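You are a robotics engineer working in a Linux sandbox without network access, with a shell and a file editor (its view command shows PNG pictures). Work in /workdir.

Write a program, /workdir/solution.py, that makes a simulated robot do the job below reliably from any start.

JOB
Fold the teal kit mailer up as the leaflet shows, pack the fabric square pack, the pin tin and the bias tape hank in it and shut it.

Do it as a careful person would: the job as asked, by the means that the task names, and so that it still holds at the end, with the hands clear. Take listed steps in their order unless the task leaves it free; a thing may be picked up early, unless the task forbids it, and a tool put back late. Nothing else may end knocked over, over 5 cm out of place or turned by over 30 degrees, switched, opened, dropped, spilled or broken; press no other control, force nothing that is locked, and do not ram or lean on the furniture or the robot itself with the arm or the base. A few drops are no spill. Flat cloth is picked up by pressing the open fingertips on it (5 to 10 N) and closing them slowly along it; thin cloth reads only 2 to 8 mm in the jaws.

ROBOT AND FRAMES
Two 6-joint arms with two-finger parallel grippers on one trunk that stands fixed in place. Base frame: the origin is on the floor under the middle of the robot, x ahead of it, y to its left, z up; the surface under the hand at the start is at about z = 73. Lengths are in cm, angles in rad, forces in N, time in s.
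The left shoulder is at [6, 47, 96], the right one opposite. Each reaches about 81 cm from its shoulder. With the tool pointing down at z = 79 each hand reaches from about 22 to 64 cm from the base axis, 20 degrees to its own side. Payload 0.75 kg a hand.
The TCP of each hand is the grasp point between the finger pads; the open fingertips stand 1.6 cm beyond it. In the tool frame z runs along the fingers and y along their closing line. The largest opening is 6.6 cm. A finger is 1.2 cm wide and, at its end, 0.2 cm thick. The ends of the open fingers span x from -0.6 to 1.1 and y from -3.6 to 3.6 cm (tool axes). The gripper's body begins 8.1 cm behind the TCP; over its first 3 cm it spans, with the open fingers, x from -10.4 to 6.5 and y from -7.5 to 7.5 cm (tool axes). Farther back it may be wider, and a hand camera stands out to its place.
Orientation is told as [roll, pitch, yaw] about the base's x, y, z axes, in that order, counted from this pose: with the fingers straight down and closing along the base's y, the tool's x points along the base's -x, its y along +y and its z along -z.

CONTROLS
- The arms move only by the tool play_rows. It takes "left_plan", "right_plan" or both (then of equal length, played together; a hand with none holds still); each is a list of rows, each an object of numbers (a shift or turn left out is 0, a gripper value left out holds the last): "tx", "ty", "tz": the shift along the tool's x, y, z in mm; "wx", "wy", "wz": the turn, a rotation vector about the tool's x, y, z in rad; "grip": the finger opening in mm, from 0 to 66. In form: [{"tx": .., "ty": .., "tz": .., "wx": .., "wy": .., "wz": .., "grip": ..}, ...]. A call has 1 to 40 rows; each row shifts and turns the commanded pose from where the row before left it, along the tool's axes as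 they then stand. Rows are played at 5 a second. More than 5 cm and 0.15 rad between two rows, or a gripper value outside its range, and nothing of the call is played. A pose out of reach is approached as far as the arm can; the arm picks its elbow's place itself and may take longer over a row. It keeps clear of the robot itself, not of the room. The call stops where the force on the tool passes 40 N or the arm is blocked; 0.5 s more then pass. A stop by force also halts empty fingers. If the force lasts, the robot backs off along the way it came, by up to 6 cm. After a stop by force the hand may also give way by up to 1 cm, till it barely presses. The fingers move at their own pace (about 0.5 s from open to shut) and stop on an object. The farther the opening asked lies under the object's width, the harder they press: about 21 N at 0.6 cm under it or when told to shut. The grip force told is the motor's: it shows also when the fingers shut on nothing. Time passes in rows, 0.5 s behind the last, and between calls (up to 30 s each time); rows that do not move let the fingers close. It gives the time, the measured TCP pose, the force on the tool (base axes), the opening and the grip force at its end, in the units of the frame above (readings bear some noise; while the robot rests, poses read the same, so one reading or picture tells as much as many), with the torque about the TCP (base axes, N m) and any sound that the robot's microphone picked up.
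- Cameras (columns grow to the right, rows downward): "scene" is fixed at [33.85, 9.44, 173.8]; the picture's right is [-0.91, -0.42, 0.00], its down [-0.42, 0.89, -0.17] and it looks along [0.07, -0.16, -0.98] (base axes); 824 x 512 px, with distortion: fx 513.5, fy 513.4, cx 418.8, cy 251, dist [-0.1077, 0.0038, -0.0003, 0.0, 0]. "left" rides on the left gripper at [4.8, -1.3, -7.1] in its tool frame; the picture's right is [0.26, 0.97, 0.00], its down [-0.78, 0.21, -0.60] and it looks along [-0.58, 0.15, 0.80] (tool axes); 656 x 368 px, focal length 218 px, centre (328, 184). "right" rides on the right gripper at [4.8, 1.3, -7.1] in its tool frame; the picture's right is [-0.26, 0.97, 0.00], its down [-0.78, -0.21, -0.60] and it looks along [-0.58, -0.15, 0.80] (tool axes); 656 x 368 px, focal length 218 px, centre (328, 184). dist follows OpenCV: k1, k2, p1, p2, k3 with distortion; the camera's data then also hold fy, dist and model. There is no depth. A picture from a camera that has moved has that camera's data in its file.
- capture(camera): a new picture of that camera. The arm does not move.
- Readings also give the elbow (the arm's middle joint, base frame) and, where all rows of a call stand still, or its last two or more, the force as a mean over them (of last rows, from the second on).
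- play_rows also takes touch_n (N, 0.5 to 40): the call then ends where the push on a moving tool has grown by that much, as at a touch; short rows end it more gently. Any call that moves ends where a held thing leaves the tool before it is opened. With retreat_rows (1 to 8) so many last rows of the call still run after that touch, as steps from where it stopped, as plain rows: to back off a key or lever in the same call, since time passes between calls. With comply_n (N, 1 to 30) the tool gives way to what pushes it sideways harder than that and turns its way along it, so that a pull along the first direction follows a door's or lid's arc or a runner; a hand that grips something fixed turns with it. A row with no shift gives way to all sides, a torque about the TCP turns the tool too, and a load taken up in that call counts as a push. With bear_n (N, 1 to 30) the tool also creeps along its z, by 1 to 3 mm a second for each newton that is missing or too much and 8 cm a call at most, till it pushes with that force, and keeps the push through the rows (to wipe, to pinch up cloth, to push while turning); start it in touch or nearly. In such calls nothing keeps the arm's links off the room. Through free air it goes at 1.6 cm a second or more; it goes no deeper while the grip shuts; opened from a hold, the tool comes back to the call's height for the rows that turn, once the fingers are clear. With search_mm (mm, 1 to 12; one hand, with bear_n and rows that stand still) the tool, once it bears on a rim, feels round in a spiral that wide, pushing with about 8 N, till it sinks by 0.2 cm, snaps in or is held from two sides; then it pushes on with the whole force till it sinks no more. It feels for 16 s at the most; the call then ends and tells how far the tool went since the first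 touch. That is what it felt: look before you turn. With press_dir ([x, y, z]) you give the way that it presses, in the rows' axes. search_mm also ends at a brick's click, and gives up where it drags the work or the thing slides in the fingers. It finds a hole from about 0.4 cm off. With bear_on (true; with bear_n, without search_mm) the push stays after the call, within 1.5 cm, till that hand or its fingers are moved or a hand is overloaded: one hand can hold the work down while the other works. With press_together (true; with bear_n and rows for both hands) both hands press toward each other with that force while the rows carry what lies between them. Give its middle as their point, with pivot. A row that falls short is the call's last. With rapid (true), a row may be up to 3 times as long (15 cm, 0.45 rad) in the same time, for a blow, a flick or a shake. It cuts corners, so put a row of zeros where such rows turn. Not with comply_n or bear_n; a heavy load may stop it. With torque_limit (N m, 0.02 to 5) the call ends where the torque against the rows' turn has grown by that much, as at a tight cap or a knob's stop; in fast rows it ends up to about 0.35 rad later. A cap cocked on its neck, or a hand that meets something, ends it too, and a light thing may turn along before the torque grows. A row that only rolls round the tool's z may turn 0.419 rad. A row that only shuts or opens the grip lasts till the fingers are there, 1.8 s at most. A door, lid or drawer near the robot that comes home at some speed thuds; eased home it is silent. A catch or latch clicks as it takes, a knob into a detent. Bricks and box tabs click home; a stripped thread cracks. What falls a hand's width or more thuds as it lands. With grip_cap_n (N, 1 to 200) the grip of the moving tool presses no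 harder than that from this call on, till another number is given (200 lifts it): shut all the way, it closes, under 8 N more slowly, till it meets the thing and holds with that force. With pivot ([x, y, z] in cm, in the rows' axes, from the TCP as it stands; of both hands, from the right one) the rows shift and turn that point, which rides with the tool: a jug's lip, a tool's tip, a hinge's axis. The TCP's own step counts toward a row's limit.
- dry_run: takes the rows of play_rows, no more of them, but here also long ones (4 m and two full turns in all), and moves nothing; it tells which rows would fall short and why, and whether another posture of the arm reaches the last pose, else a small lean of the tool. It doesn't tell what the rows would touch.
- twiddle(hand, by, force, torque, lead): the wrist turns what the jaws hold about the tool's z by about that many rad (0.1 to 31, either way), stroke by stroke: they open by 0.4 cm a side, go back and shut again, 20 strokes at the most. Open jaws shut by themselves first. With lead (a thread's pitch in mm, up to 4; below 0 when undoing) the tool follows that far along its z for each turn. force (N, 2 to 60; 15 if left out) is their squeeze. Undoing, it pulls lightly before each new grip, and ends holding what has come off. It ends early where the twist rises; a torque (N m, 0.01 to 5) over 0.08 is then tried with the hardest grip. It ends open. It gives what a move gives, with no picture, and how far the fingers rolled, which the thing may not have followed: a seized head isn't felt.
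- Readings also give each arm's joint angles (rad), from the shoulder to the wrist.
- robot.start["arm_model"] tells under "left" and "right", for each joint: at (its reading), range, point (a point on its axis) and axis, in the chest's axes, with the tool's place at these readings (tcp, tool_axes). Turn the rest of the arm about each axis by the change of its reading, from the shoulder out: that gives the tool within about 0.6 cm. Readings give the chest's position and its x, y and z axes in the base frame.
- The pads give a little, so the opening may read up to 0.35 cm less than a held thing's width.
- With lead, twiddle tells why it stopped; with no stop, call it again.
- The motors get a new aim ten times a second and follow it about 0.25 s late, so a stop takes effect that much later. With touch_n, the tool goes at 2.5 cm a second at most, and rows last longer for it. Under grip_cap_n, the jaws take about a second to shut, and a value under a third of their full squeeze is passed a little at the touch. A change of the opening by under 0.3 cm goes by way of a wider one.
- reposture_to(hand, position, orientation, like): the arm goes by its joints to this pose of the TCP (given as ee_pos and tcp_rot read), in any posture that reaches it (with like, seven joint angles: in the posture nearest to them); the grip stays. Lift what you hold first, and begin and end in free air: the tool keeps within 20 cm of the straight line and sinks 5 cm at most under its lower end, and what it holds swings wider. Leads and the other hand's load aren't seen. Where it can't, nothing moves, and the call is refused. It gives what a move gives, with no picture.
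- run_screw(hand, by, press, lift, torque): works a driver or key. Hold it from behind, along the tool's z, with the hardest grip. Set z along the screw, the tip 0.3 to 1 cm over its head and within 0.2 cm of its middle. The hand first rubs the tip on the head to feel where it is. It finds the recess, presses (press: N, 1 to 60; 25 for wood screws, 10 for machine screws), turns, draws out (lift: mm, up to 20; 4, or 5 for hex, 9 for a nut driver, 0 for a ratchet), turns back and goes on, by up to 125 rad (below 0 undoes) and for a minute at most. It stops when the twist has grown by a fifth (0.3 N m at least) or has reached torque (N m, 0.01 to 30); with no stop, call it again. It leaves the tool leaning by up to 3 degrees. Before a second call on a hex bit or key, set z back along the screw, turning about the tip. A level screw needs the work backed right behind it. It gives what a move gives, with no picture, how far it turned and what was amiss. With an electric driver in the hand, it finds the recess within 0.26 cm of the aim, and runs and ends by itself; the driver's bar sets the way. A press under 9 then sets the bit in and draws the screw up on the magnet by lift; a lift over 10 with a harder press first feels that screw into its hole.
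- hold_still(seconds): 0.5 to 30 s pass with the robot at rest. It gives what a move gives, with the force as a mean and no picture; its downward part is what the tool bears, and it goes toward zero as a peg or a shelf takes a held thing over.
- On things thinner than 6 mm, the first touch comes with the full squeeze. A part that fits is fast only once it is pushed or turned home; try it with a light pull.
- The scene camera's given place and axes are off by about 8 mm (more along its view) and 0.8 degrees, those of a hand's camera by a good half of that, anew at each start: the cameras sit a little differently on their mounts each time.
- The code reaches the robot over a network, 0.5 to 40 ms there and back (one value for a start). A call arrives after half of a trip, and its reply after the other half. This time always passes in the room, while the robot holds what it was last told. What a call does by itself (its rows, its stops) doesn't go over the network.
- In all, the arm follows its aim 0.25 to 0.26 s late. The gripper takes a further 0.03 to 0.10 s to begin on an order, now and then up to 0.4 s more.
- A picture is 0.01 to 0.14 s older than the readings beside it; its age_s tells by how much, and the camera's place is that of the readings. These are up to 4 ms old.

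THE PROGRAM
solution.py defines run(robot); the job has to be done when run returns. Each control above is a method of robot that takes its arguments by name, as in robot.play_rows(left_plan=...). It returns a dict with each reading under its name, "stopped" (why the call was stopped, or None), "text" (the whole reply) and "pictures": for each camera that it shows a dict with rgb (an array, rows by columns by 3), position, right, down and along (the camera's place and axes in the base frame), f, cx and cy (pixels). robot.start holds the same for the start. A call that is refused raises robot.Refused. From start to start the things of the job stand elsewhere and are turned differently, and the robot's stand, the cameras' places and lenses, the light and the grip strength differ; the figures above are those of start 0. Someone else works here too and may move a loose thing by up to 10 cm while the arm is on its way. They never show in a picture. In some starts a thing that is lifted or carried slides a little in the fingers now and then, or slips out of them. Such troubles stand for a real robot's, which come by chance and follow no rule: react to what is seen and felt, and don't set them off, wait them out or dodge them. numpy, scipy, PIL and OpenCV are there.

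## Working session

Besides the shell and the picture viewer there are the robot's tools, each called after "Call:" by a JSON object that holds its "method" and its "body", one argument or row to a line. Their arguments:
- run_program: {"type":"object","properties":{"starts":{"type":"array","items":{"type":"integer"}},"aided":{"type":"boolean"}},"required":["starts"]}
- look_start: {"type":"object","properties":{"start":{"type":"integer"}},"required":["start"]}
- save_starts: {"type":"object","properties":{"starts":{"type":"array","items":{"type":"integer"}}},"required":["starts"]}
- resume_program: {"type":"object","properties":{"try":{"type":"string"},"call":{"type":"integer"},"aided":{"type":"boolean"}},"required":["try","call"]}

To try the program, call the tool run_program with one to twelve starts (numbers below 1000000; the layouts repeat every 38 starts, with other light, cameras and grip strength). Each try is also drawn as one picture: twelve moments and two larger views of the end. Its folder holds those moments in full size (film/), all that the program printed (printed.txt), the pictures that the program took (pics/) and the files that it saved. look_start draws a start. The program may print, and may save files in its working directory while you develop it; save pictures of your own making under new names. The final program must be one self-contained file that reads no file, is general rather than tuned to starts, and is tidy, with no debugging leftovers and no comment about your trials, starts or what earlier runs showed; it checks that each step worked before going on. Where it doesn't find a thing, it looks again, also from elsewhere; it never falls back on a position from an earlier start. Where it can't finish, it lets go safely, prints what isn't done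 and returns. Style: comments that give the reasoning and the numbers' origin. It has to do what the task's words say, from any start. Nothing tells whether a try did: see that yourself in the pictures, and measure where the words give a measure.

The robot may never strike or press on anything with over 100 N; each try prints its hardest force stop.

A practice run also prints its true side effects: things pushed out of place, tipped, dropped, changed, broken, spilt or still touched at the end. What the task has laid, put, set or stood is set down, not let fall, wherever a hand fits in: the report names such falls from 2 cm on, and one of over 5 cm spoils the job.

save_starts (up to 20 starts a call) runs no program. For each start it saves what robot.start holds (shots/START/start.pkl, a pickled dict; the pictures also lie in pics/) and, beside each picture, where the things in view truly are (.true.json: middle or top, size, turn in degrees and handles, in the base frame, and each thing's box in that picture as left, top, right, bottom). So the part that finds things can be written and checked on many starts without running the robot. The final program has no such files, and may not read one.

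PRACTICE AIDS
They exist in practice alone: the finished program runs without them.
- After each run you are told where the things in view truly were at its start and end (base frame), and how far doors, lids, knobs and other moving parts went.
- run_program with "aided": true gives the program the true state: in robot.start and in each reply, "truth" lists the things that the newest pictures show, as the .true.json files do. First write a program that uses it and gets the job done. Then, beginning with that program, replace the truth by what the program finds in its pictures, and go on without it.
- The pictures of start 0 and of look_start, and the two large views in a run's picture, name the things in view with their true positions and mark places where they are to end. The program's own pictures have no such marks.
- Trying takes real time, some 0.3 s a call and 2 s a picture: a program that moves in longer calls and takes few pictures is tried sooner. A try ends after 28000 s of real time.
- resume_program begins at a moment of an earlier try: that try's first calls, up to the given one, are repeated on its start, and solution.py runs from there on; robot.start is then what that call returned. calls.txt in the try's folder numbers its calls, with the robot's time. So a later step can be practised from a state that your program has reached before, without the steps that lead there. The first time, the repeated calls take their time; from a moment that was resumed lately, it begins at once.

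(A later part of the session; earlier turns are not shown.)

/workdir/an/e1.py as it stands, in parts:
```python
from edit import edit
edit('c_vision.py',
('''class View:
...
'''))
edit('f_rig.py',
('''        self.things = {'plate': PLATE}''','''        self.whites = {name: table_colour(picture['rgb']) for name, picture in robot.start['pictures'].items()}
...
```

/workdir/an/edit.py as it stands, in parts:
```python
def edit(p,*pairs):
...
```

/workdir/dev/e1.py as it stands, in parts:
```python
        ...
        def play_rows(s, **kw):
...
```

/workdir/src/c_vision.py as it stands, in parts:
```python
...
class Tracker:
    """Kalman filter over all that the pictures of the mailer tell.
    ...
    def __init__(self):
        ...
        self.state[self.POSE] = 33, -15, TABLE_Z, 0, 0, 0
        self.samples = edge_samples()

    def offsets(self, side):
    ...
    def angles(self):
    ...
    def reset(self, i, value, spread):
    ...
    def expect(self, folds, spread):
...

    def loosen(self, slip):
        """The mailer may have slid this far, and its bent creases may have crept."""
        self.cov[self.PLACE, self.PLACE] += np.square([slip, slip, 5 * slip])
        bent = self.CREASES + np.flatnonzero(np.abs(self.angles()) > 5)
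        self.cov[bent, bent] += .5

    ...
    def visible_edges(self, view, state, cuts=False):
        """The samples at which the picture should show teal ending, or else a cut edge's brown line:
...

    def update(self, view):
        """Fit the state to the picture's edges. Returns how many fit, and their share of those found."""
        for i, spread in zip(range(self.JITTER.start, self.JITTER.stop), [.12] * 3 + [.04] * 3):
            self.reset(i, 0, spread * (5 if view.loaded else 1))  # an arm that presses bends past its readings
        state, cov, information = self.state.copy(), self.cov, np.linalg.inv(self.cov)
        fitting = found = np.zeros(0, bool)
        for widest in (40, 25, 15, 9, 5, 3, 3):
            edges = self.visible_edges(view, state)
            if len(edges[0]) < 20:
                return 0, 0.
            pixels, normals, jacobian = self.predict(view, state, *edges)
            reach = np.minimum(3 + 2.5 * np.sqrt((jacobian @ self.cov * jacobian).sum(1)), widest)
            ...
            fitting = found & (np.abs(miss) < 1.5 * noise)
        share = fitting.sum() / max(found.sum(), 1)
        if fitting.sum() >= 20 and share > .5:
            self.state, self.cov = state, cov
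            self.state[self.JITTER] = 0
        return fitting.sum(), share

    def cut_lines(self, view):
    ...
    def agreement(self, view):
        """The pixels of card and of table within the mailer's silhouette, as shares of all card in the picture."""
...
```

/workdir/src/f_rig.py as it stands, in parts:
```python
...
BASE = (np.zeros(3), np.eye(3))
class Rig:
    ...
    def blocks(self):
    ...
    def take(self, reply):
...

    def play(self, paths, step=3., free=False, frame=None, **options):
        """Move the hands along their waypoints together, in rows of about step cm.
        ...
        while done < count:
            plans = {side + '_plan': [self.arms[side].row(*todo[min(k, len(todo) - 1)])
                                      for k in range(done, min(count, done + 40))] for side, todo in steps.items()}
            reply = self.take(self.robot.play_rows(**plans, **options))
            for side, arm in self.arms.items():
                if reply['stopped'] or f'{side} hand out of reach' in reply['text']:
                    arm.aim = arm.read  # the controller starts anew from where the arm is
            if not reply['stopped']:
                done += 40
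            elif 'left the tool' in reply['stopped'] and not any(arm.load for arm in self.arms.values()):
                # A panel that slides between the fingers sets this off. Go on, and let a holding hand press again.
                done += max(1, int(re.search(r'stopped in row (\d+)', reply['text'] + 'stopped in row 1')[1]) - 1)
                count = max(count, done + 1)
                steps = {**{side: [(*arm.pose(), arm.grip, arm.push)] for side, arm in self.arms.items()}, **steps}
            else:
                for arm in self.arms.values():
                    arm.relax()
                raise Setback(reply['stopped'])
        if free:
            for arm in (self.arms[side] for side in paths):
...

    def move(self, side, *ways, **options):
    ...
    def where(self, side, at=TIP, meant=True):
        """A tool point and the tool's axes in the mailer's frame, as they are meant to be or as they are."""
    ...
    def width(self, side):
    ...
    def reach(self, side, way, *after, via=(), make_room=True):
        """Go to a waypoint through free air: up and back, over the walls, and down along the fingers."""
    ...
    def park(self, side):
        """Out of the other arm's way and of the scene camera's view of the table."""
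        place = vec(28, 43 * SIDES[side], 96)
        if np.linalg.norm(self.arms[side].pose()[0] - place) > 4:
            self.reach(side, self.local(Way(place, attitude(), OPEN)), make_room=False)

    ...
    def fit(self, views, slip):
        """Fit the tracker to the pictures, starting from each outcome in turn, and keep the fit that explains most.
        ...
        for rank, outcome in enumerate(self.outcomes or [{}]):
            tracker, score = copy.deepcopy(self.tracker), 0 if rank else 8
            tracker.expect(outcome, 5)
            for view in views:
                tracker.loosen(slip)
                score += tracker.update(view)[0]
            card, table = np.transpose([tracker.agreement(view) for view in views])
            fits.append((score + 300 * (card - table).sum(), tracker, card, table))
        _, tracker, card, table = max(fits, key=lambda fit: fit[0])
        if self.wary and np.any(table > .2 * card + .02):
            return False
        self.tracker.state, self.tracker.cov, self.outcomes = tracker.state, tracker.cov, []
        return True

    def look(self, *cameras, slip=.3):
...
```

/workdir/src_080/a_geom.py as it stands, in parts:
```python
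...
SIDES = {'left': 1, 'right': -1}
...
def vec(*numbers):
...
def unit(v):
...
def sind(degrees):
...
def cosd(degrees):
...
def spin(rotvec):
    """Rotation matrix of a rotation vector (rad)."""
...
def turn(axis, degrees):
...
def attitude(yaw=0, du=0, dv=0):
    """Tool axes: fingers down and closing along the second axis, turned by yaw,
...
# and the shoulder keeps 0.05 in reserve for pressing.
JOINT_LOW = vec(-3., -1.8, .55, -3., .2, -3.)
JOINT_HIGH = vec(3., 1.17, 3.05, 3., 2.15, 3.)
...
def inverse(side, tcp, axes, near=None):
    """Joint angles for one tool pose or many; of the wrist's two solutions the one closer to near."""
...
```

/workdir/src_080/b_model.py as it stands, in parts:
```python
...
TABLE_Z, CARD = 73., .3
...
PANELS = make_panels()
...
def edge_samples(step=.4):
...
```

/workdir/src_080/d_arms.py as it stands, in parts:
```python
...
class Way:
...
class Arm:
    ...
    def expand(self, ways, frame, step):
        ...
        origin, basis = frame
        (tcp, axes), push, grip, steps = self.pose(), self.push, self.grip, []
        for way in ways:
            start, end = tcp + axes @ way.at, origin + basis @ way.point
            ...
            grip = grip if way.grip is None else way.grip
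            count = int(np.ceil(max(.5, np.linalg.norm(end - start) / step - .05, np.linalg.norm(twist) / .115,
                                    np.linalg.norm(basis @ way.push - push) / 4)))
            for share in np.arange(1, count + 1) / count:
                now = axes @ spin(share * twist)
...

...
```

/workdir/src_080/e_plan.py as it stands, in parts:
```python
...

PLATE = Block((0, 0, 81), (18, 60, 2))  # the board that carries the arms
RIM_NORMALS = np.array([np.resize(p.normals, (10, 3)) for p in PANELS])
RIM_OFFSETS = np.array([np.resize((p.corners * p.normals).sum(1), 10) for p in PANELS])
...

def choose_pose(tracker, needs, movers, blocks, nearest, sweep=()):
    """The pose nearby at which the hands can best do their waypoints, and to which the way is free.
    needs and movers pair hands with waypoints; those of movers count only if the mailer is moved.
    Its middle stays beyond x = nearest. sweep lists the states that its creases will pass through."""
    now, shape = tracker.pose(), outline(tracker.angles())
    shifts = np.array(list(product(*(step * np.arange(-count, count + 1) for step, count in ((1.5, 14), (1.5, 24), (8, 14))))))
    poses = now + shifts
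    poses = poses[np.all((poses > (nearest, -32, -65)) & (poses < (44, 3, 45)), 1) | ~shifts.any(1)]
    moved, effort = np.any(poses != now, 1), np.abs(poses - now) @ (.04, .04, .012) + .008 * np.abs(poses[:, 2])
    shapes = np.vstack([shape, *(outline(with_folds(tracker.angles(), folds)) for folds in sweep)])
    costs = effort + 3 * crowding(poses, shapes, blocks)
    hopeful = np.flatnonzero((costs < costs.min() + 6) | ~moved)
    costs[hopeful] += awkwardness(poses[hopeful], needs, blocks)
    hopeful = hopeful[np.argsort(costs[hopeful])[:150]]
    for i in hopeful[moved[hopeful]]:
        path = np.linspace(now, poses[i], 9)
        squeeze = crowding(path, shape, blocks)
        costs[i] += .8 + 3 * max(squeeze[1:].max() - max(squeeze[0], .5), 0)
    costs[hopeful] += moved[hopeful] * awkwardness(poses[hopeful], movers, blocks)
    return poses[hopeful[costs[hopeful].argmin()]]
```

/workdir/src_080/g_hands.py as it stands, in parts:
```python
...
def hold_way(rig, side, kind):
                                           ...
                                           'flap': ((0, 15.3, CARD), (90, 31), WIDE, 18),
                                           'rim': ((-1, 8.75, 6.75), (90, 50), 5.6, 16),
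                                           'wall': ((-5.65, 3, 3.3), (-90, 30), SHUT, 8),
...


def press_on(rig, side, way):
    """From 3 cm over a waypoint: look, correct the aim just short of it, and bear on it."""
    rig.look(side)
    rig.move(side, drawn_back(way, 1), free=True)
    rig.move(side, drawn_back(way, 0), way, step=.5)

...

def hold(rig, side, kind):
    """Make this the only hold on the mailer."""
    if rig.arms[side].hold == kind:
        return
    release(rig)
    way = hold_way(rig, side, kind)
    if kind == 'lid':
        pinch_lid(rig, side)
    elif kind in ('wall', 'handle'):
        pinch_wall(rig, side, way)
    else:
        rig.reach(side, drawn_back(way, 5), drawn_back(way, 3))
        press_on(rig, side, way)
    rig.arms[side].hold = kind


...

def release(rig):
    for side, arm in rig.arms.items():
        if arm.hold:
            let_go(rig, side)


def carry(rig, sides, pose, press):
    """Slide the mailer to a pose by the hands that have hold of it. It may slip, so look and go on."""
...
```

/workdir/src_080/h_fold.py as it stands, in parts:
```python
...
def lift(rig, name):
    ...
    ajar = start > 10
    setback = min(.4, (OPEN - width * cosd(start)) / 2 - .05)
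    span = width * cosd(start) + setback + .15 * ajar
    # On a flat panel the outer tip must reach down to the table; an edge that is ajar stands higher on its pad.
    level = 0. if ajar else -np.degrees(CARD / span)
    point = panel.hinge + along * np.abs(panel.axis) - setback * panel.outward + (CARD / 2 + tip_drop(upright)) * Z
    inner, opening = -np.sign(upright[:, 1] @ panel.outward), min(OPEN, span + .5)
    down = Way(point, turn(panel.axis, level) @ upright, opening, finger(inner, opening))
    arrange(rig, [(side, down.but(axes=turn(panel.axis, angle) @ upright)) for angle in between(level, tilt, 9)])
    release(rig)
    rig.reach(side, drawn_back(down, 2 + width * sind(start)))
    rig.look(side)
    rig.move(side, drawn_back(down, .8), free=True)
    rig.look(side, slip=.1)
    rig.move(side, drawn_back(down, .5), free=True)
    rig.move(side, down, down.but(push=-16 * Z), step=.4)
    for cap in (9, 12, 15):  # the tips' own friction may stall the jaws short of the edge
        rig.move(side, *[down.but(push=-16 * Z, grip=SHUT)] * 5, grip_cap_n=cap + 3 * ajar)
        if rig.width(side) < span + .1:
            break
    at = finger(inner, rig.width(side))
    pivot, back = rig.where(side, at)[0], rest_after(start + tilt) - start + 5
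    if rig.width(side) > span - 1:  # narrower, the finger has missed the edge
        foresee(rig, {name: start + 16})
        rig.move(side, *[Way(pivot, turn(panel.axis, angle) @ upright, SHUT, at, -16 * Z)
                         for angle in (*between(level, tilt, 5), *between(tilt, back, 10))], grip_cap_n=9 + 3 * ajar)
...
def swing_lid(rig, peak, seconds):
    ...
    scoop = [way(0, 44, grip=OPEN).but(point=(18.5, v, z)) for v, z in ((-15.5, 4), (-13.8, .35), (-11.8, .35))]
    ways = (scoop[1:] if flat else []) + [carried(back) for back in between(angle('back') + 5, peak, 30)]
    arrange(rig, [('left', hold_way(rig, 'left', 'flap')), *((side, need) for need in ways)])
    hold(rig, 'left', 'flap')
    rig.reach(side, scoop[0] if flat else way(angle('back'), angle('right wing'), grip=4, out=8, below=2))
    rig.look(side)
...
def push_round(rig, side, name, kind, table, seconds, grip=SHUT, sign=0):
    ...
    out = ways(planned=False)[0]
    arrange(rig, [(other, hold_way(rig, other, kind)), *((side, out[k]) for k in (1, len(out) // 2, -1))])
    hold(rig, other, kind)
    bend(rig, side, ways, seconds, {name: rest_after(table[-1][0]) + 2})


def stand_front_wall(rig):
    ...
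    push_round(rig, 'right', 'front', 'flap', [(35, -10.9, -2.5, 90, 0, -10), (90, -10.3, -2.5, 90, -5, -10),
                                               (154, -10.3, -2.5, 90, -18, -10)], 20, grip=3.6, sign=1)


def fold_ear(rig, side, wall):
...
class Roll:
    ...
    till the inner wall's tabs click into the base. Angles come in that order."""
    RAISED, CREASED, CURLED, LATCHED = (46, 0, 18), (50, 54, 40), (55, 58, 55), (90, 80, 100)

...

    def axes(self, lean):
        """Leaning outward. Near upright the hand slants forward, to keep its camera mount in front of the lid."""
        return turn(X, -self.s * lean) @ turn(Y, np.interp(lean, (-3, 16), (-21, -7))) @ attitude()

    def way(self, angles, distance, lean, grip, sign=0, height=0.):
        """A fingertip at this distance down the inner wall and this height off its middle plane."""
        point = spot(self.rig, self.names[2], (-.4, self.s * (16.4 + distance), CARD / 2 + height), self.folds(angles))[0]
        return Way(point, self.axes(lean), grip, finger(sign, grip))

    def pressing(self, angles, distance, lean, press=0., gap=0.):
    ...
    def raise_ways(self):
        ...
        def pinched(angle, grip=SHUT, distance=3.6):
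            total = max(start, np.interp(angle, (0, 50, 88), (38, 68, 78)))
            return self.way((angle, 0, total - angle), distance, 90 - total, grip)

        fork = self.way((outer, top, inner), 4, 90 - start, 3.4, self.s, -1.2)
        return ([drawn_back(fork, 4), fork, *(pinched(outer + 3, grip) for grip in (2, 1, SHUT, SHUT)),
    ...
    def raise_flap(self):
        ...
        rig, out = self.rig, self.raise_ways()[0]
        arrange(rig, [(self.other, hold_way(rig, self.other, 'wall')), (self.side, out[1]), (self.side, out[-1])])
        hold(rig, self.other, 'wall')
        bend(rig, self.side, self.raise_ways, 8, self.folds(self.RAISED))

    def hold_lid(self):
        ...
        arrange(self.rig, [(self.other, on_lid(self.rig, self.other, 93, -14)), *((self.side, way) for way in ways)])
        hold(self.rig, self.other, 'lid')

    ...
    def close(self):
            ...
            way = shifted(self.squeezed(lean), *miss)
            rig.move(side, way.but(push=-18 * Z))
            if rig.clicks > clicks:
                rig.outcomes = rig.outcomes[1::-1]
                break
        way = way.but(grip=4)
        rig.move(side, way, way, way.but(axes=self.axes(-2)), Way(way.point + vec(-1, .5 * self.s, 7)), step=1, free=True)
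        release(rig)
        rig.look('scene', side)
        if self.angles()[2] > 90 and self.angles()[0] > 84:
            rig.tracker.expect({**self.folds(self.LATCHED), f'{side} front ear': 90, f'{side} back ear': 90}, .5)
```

```bash
cd /workdir/an; cat > e2.py <<'E'
from edit import edit
edit('a_geom.py',
('JOINT_LOW = vec(-3., -1.8, .55, -3., .2, -3.)','JOINT_LOW = vec(-3., -1.8, .55, -3., .27, -3.)'))
edit('c_vision.py',
('''        self.samples = edge_samples()
''','''        self.samples, self.free = edge_samples(), np.ones(len(PANELS), bool)
'''),
('''    def loosen(self, slip):
''','''    def lock(self, folds):
        self.expect(folds, .1)
        self.free[[INDEX[name] for name in folds]] = False

    def loosen(self, slip):
'''),
('np.flatnonzero(np.abs(self.angles()) > 5)','np.flatnonzero(self.free & (np.abs(self.angles()) > 5))'),
('''    def update(self, view):
        """Fit the state to the picture's edges. Returns how many fit, and their share of those found."""
        for i, spread in zip(range(self.JITTER.start, self.JITTER.stop), [.12] * 3 + [.04] * 3):
            self.reset(i, 0, spread * (5 if view.loaded else 1))  # an arm that presses bends past its readings
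        state, cov, information = self.state.copy(), self.cov, np.linalg.inv(self.cov)
        fitting = found = np.zeros(0, bool)
        for widest in (40, 25, 15, 9, 5, 3, 3):
            edges = self.visible_edges(view, state)
            if len(edges[0]) < 20:
                return 0, 0.
''','''    def align(self, view, reaches):
        """Fit the state to the edges found within each reach (px) in turn.
        Returns how many fit, their share of those found, the state and its covariance."""
        state, cov, information = self.state.copy(), self.cov, np.linalg.inv(self.cov)
        fitting = found = np.zeros(0, bool)
        for widest in reaches:
            edges = self.visible_edges(view, state)
            if len(edges[0]) < 20:
                return 0, 0., state, cov
'''),
('''        share = fitting.sum() / max(found.sum(), 1)
        if fitting.sum() >= 20 and share > .5:
            self.state, self.cov = state, cov
            self.state[self.JITTER] = 0
        return fitting.sum(), share
''','''        return fitting.sum(), fitting.sum() / max(found.sum(), 1), state, cov

    def update(self, view):
        """Take in a picture, and return how many edge samples fit."""
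        for i, spread in zip(range(self.JITTER.start, self.JITTER.stop), [.12] * 3 + [.04] * 3):
            self.reset(i, 0, spread * (5 if view.loaded else 1))  # an arm that presses bends past its readings
        fits = [self.align(view, (40, 25, 15, 9, 5, 3, 3))]
        if fits[0][1] < .85:  # a wide search may have caught the wrong edges
            fits.append(self.align(view, (9, 7, 5, 3, 3)))
        count, share, state, cov = max(fits, key=lambda fit: fit[0])
        if count >= 20 and share > .5:
            self.state, self.cov = state, cov
            self.state[self.JITTER] = 0
        return count
'''))
edit('d_arms.py',
('''        (tcp, axes), push, grip, steps = self.pose(), self.push, self.grip, []
''','''        (tcp, axes), push, grip, steps, joints = self.pose(), self.push, self.grip, [], self.goal
'''),
('''            count = int(np.ceil(max(.5, np.linalg.norm(end - start) / step - .05, np.linalg.norm(twist) / .115,
                                    np.linalg.norm(basis @ way.push - push) / 4)))
''','''            last = axes @ spin(twist)
            before, joints = joints, inverse(self.side, end - last @ way.at, last, joints)
            count = int(np.ceil(max(np.linalg.norm(end - start) / step - .05, np.linalg.norm(twist) / .115, .5,
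                                    np.linalg.norm(basis @ way.push - push) / 4, np.abs(joints - before).max() / .2)))
'''))
edit('e_plan.py',
('''PLATE = Block((0, 0, 81), (18, 60, 2))  # the board that carries the arms
''','''# The board that carries the arms, and 1.3 cm more: the robot guards it by its readings, which are off by about that.
PLATE = Block((0, 0, 81), (19.3, 60, 2.5))
'''),
('''def choose_pose(tracker, needs, movers, blocks, nearest, sweep=()):
    """The pose nearby at which the hands can best do their waypoints, and to which the way is free.
    needs and movers pair hands with waypoints; those of movers count only if the mailer is moved.
    Its middle stays beyond x = nearest. sweep lists the states that its creases will pass through."""
    now, shape = tracker.pose(), outline(tracker.angles())
    shifts = np.array(list(product(*(step * np.arange(-count, count + 1) for step, count in ((1.5, 14), (1.5, 24), (8, 14))))))
    poses = now + shifts
    poses = poses[np.all((poses > (nearest, -32, -65)) & (poses < (44, 3, 45)), 1) | ~shifts.any(1)]
    moved, effort = np.any(poses != now, 1), np.abs(poses - now) @ (.04, .04, .012) + .008 * np.abs(poses[:, 2])
    shapes = np.vstack([shape, *(outline(with_folds(tracker.angles(), folds)) for folds in sweep)])
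    costs = effort + 3 * crowding(poses, shapes, blocks)
    hopeful = np.flatnonzero((costs < costs.min() + 6) | ~moved)
    costs[hopeful] += awkwardness(poses[hopeful], needs, blocks)
    hopeful = hopeful[np.argsort(costs[hopeful])[:150]]
    for i in hopeful[moved[hopeful]]:
        path = np.linspace(now, poses[i], 9)
        squeeze = crowding(path, shape, blocks)
        costs[i] += .8 + 3 * max(squeeze[1:].max() - max(squeeze[0], .5), 0)
    costs[hopeful] += moved[hopeful] * awkwardness(poses[hopeful], movers, blocks)
    return poses[hopeful[costs[hopeful].argmin()]]
''','''def choose_pose(tracker, needs, carriers, blocks, nearest):
    """The pose at which the hands can best do their waypoints, with a free way to it, and the carrier's number.
    needs pairs hands with waypoints. Each carrier has such pairs for its hold, and says whether it can turn
    the mailer. The mailer's middle stays beyond x = nearest."""
    now, shape = tracker.pose(), outline(tracker.angles())
    poses = now + np.array(list(product(np.arange(-21, 22, 1.5), np.arange(-36, 37, 1.5), np.arange(-112, 113, 8))))
    poses = poses[np.all((poses > (nearest, -32, -65)) & (poses < (44, 3, 45)), 1) | np.all(poses == now, 1)]
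    costs = np.abs(poses - now) @ (.04, .04, .012) + .008 * np.abs(poses[:, 2]) + 3 * crowding(poses, shape, blocks)
    hopeful = (costs < costs.min() + 6) | np.all(poses == now, 1)
    poses, costs = poses[hopeful], costs[hopeful] + awkwardness(poses[hopeful], needs, blocks)
    tolls = np.array([.6 * len(holds) + awkwardness(now[None], holds, blocks) + awkwardness(poses, holds, blocks)
                      + (0 if turns else 100) * (poses[:, 2] != now[2]) for holds, turns in carriers])
    costs += tolls.min(0) * np.any(poses != now, 1)
    hopeful = np.argsort(costs)[:150]
    for i in hopeful:
        squeeze = crowding(np.linspace(now, poses[i], 9), shape, blocks)
        costs[i] += 3 * max(squeeze[1:].max() - max(squeeze[0], .5), 0)
    best = hopeful[costs[hopeful].argmin()]
    return poses[best], tolls[:, best].argmin()
'''))
edit('f_rig.py',
('''            plans = {side + '_plan': [self.arms[side].row(*todo[min(k, len(todo) - 1)])
                                      for k in range(done, min(count, done + 40))] for side, todo in steps.items()}
            reply = self.take(self.robot.play_rows(**plans, **options))
            for side, arm in self.arms.items():
                if reply['stopped'] or f'{side} hand out of reach' in reply['text']:
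                    arm.aim = arm.read  # the controller starts anew from where the arm is
            if not reply['stopped']:
                done += 40
            elif 'left the tool' in reply['stopped'] and not any(arm.load for arm in self.arms.values()):
                # A panel that slides between the fingers sets this off. Go on, and let a holding hand press again.
                done += max(1, int(re.search(r'stopped in row (\\d+)', reply['text'] + 'stopped in row 1')[1]) - 1)
                count = max(count, done + 1)
                steps = {**{side: [(*arm.pose(), arm.grip, arm.push)] for side, arm in self.arms.items()}, **steps}
            else:
                for arm in self.arms.values():
                    arm.relax()
                raise Setback(reply['stopped'])
''','''            played, stopped = self.send({side: [todo[min(k, len(todo) - 1)] for k in range(done, min(count, done + 40))]
                                         for side, todo in steps.items()}, options)
            done += played
            if stopped:  # go on, and let a holding hand press again
                count = max(count, done + 1)
                steps = {**{side: [(*arm.pose(), arm.grip, arm.push)] for side, arm in self.arms.items()}, **steps}
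'''),
('''    def play(self, paths, step=3.,''','''    def send(self, steps, options):
        """Play one call. Returns how many rows were done, and whether it was stopped in a harmless way."""
        plans, aims = {}, {}
        for side, todo in steps.items():
            arm = self.arms[side]
            plans[side + '_plan'], aims[side] = [], [arm.aim]
            for step in todo:
                plans[side + '_plan'].append(arm.row(*step))
                aims[side].append(arm.aim)
        reply = self.take(self.robot.play_rows(**plans, **options))
        short = re.search(r'out of reach.*?row (\\d+).*?short by ([\\d.]+) cm and ([\\d.]+) rad', reply['text'])
        if reply['stopped']:
            for arm in self.arms.values():
                arm.aim = arm.read  # the controller starts anew from where the arms are
            # A panel that slides between the fingers is reported as having left the tool.
            if 'left the tool' in reply['stopped'] and not any(arm.load for arm in self.arms.values()):
                return max(1, int(re.search(r'stopped in row (\\d+)', reply['text'] + 'stopped in row 1')[1]) - 1), True
        elif short:  # that row was the call's last, and was played in part
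            row = int(short[1])
            for side in steps:
                self.arms[side].aim = np.mean(aims[side][row - (f'{side} hand out of reach' in reply['text']):row + 1], 0)
            if float(short[2]) < 1.5 and float(short[3]) < .13:
                return row, False
        else:
            return 40, False
        for arm in self.arms.values():
            arm.relax()
        raise Setback(reply['stopped'] or 'a pose is out of reach')

    def play(self, paths, step=3.,'''),
('''        place = vec(28, 43 * SIDES[side], 96)
        if np.linalg.norm(self.arms[side].pose()[0] - place) > 4:
''','''        arm, place = self.arms[side], vec(28, 43 * SIDES[side], 96)
        if arm.read[4] < 0:  # the wrist has flipped, and only a move by the joints turns it back
            self.move(side, Way(self.where(side)[0] + 10 * Z), free=True)
            self.take(self.robot.reposture_to(hand=side, position=place.tolist(), orientation=[0, 0, 0],
                                              like=self.robot.start[side + '_joint angles']))
            arm.relax()
            arm.aim = inverse(side, place, attitude())
        elif np.linalg.norm(arm.pose()[0] - place) > 4:
'''),
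('''            tracker, score = copy.deepcopy(self.tracker), 0 if rank else 8
            tracker.expect(outcome, 5)
            for view in views:
                tracker.loosen(slip)
                score += tracker.update(view)[0]
            card, table = np.transpose([tracker.agreement(view) for view in views])
            fits.append((score + 300 * (card - table).sum(), tracker, card, table))
        _, tracker, card, table = max(fits, key=lambda fit: fit[0])
        if self.wary and np.any(table > .2 * card + .02):
            return False
''','''            tracker, score = copy.deepcopy(self.tracker), 0 if rank else 25
            tracker.expect(outcome, 5)
            for number, view in enumerate(views):
                tracker.loosen(.08 if number else slip)
                score += tracker.update(view)
            card, table = np.transpose([tracker.agreement(view) for view in views])
            score += 300 * (card - table).sum() + 4 * sum(map(tracker.cut_lines, views))
            fits.append((score, tracker, card, table))
        _, tracker, card, table = max(fits, key=lambda fit: fit[0])
        trusted = [view.name == 'scene' or self.wary and not self.arms[view.name].load for view in views]
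        if np.any((table > .2 * card + .02) & trusted):
            return False
'''))
edit('g_hands.py',
("'rim': ((-1, 8.75, 6.75), (90, 50), 5.6, 16),","'rim': ((-2.3, 8.75, 6.75), (90, 50), 4.6, 14),"),
('''def hold(rig, side, kind):
    """Make this the only hold on the mailer."""
    if rig.arms[side].hold == kind:
        return
    release(rig)
    way = hold_way(rig, side, kind)
    if kind == 'lid':
        pinch_lid(rig, side)
    elif kind in ('wall', 'handle'):
        pinch_wall(rig, side, way)
    else:
        rig.reach(side, drawn_back(way, 5), drawn_back(way, 3))
        press_on(rig, side, way)
    rig.arms[side].hold = kind
''','''def hold(rig, kinds):
    """Make these, by hand, the only holds on the mailer."""
    for side, arm in rig.arms.items():
        if arm.hold not in (None, kinds.get(side)):
            let_go(rig, side)
    for side, kind in kinds.items():
        if rig.arms[side].hold:
            continue
        if kind == 'lid':
            pinch_lid(rig, side)
        else:
            (pinch_wall if kind in ('wall', 'handle') else press_on)(rig, side, hold_way(rig, side, kind))
        rig.arms[side].hold = kind


def release(rig):
    hold(rig, {})
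'''),
('''    """From 3 cm over a waypoint: look, correct the aim just short of it, and bear on it."""
    rig.look(side)
''','''    """Look from 3 cm over a waypoint, correct the aim just short of it, and bear on it."""
    rig.reach(side, drawn_back(way, 5), drawn_back(way, 3))
    rig.look(side)
'''),
('''def release(rig):
    for side, arm in rig.arms.items():
        if arm.hold:
            let_go(rig, side)


''',''),
)
s=open('/workdir/src/g_hands.py').read(); i=s.index('def carry(')
s=s[:i]+'''def carry(rig, pose, press):
    """Slide the mailer toward a pose by the hands that hold it. It may slip, so look afterwards."""
    start, paths = rig.tracker.pose(), {}
    pushes = {side: arm.push for side, arm in rig.arms.items() if arm.hold}
    for side in pushes:
        point, axes = rig.where(side)
        ways = [Way(vec(x, y, TABLE_Z) + turn(Z, yaw) @ point, turn(Z, yaw) @ axes, push=-press * Z)
                for x, y, yaw in np.linspace(start, pose, 7)]
        # The table drags with 0.6 of the press, which would hold the soft arm back and wedge it down.
        paths[side] = [ways[0], *(way.but(push=way.push + .6 * press * unit(way.point - last.point))
                                  for last, way in zip(ways, ways[1:])), ways[-1]]
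    rig.play(paths, step=1, frame=BASE)
    rig.tracker.state[Tracker.PLACE] = start + .9 * (pose - start)
    rig.tracker.loosen(np.abs(pose - start) @ (.1, .1, .04))
    rig.look('scene', *pushes)


def arrange(rig, needs, blocks=()):
    """Slide the mailer, if need be, to where the hands can do these waypoints. No one pose suits all steps:
    the left arm reaches only the near left of the table, and the robot's plate overhangs the near edge.
    The pads grip card better than the table does, so till the walls stand, pressing fingertips take it along.
    Those of one hand stand too close together to turn it."""
    angle = rig.tracker.angle
    standing = angle('front') > 70
    options = ([{'right': 'wall' if angle('left inner') < 90 else 'handle'}] if standing else
               [{'right': 'base'} if angle('back') < 60 else {'left': 'flap'}, {'left': 'flap', 'right': 'flap'}])
    carriers = [([(side, hold_way(rig, side, kind)) for side, kind in kinds.items()], standing or len(kinds) > 1)
                for kinds in options]
    for _ in range(3):
        pose, number = choose_pose(rig.tracker, needs, carriers, rig.blocks() + list(blocks), rig.nearest)
        shift = pose - rig.tracker.pose()
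        if not shift.any():
            return
        hold(rig, options[number])
        pose[2] = pose[2] if shift[2] else rig.tracker.pose()[2]
        carry(rig, pose, 4 if standing else 7)
        rig.play({side: [Way(rig.where(side)[0], push=way.push)] for side, way in carriers[number][0]})
'''
s=s.replace('''    pushes = {side: arm.push for side, arm in rig.arms.items() if arm.hold}
    for side in pushes:
''','''    for side in (side for side, arm in rig.arms.items() if arm.hold):
''').replace("rig.look('scene', *pushes)","rig.look('scene', *paths)")
open('/workdir/src/g_hands.py','w').write(s)

edit('h_fold.py',
('''    setback = min(.4, (OPEN - width * cosd(start)) / 2 - .05)
    span = width * cosd(start) + setback + .15 * ajar
    # On a flat panel the outer tip must reach down to the table; an edge that is ajar stands higher on its pad.
    level = 0. if ajar else -np.degrees(CARD / span)
    point = panel.hinge + along * np.abs(panel.axis) - setback * panel.outward + (CARD / 2 + tip_drop(upright)) * Z
    inner, opening = -np.sign(upright[:, 1] @ panel.outward), min(OPEN, span + .5)
    down = Way(point, turn(panel.axis, level) @ upright, opening, finger(inner, opening))
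    arrange(rig, [(side, down.but(axes=turn(panel.axis, angle) @ upright)) for angle in between(level, tilt, 9)])
    release(rig)
    rig.reach(side, drawn_back(down, 2 + width * sind(start)))
    rig.look(side)
    rig.move(side, drawn_back(down, .8), free=True)
    rig.look(side, slip=.1)
    rig.move(side, drawn_back(down, .5), free=True)
    rig.move(side, down, down.but(push=-16 * Z), step=.4)
    for cap in (9, 12, 15):  # the tips' own friction may stall the jaws short of the edge
        rig.move(side, *[down.but(push=-16 * Z, grip=SHUT)] * 5, grip_cap_n=cap + 3 * ajar)
        if rig.width(side) < span + .1:
            break
    at = finger(inner, rig.width(side))
''','''    span = min(OPEN, width * cosd(start) + .4 + .1 * ajar)
    # On a flat panel the outer tip must reach down to the table; an edge that is ajar stands higher on its pad.
    level = 0. if ajar else -np.degrees(CARD / span)
    point = panel.hinge + along * np.abs(panel.axis) - .7 * panel.outward + (CARD / 2 + tip_drop(upright)) * Z
    inner = -np.sign(upright[:, 1] @ panel.outward)
    down = Way(point, turn(panel.axis, level) @ upright, span, finger(inner, span), -14 * Z)
    # The jaws are hardly wider than the panel. So the outer tip lands 0.8 cm beyond the edge while the inner
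    # one hovers, and sweeps inward till it has pushed the blank 0.3 cm along.
    sweep = Way(point + (.35 + .2 * ajar) * Z, turn(panel.axis, 2.3 * level) @ upright, span, down.at, -3 * (not ajar) * Z)
    land = shifted(sweep, *1.1 * panel.outward)
    arrange(rig, [(side, down.but(axes=turn(panel.axis, angle) @ upright)) for angle in between(level, tilt, 9)])
    release(rig)
    rig.reach(side, drawn_back(land, 1.5 + width * sind(start)))
    rig.look(side)
    rig.move(side, drawn_back(land, .6), free=True)
    rig.move(side, land, *[sweep.but(push=sweep.push * Z + sweep.push[2] * panel.outward)] * 2,
             drawn_back(down, 0), down, step=.3)
    rig.move(side, *[down.but(grip=SHUT)] * 5, grip_cap_n=9 + 3 * ajar)
    at = finger(inner, rig.width(side))
'''),
("SHUT, at, -16 * Z)","SHUT, at, down.push)"),
("    hold(rig, 'left', 'flap')\n","    hold(rig, {'left': 'flap'})\n"),
("    ways = (scoop[1:] if flat else []) + [","    ways = (scoop if flat else []) + ["),
('''    arrange(rig, [(other, hold_way(rig, other, kind)), *((side, out[k]) for k in (1, len(out) // 2, -1))])
    hold(rig, other, kind)
    bend(rig, side, ways, seconds, {name: rest_after(table[-1][0]) + 2})
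''','''    arrange(rig, [(other, hold_way(rig, other, kind)), *((side, out[k]) for k in (0, 1, len(out) // 2, -1))])
    hold(rig, {other: kind})
    bend(rig, side, ways, seconds, {name: rest_after(table[-1][0]) + 5})
'''),
('''20, grip=3.6, sign=1)
''','''20, grip=3.6, sign=1)
    rig.tracker.expect({'left front ear': -10, 'right front ear': -10}, 3)  # the side flaps have bent them back
'''),
("(46, 0, 18), (50, 54, 40),","(47, 0, 15), (52, 57, 17),"),
("np.interp(lean, (-3, 16), (-21, -7))","np.interp(lean, (-3, 16, 30, 50), (-21, -7, -7, self.slant))"),
("    def axes(self, lean):\n","    def axes(self, lean, slant=-7):\n"),
("self.slant","slant"),
("        return Way(point, self.axes(lean), grip, finger(sign, grip))\n","        return Way(point, self.axes(lean, slant), grip, finger(sign, grip))\n"),
("grip, sign=0, height=0.):","grip, sign=0, height=0., slant=-7):"),
("distance, 90 - total, grip)\n","distance, 90 - total, grip, slant=4)\n"),
("3.4, self.s, -1.2)","3.4, self.s, -1.2, slant=4)"),
('''        arrange(rig, [(self.other, hold_way(rig, self.other, 'wall')), (self.side, out[1]), (self.side, out[-1])])
        hold(rig, self.other, 'wall')
''','''        arrange(rig, [(self.other, hold_way(rig, self.other, 'wall')), *((self.side, way) for way in out[:2] + out[6:])])
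        hold(rig, {self.other: 'wall'})
'''),
("hold(self.rig, self.other, 'lid')","hold(self.rig, {self.other: 'lid'})"),
('''            rig.move(side, way.but(push=-18 * Z))
''','''            rig.move(side, way.but(push=-14 * Z))
'''),
('''        way = way.but(grip=4)
        rig.move(side, way, way, way.but(axes=self.axes(-2)), Way(way.point + vec(-1, .5 * self.s, 7)), step=1, free=True)
''','''        rig.move(side, shifted(way, 0, 0, .4), *[shifted(way.but(grip=4, axes=self.axes(-4)), 0, 0, .6)] * 3,
                 Way(way.point + vec(-1, .5 * self.s, 7)), step=1, free=True)
'''),
("rig.tracker.expect({**self.folds(self.LATCHED), f'{side} front ear': 90, f'{side} back ear': 90}, .5)",
 "rig.tracker.lock({**self.folds(self.LATCHED), f'{side} front ear': 90, f'{side} back ear': 90})"))
E
python e2.py
```

```text
(no output)
```

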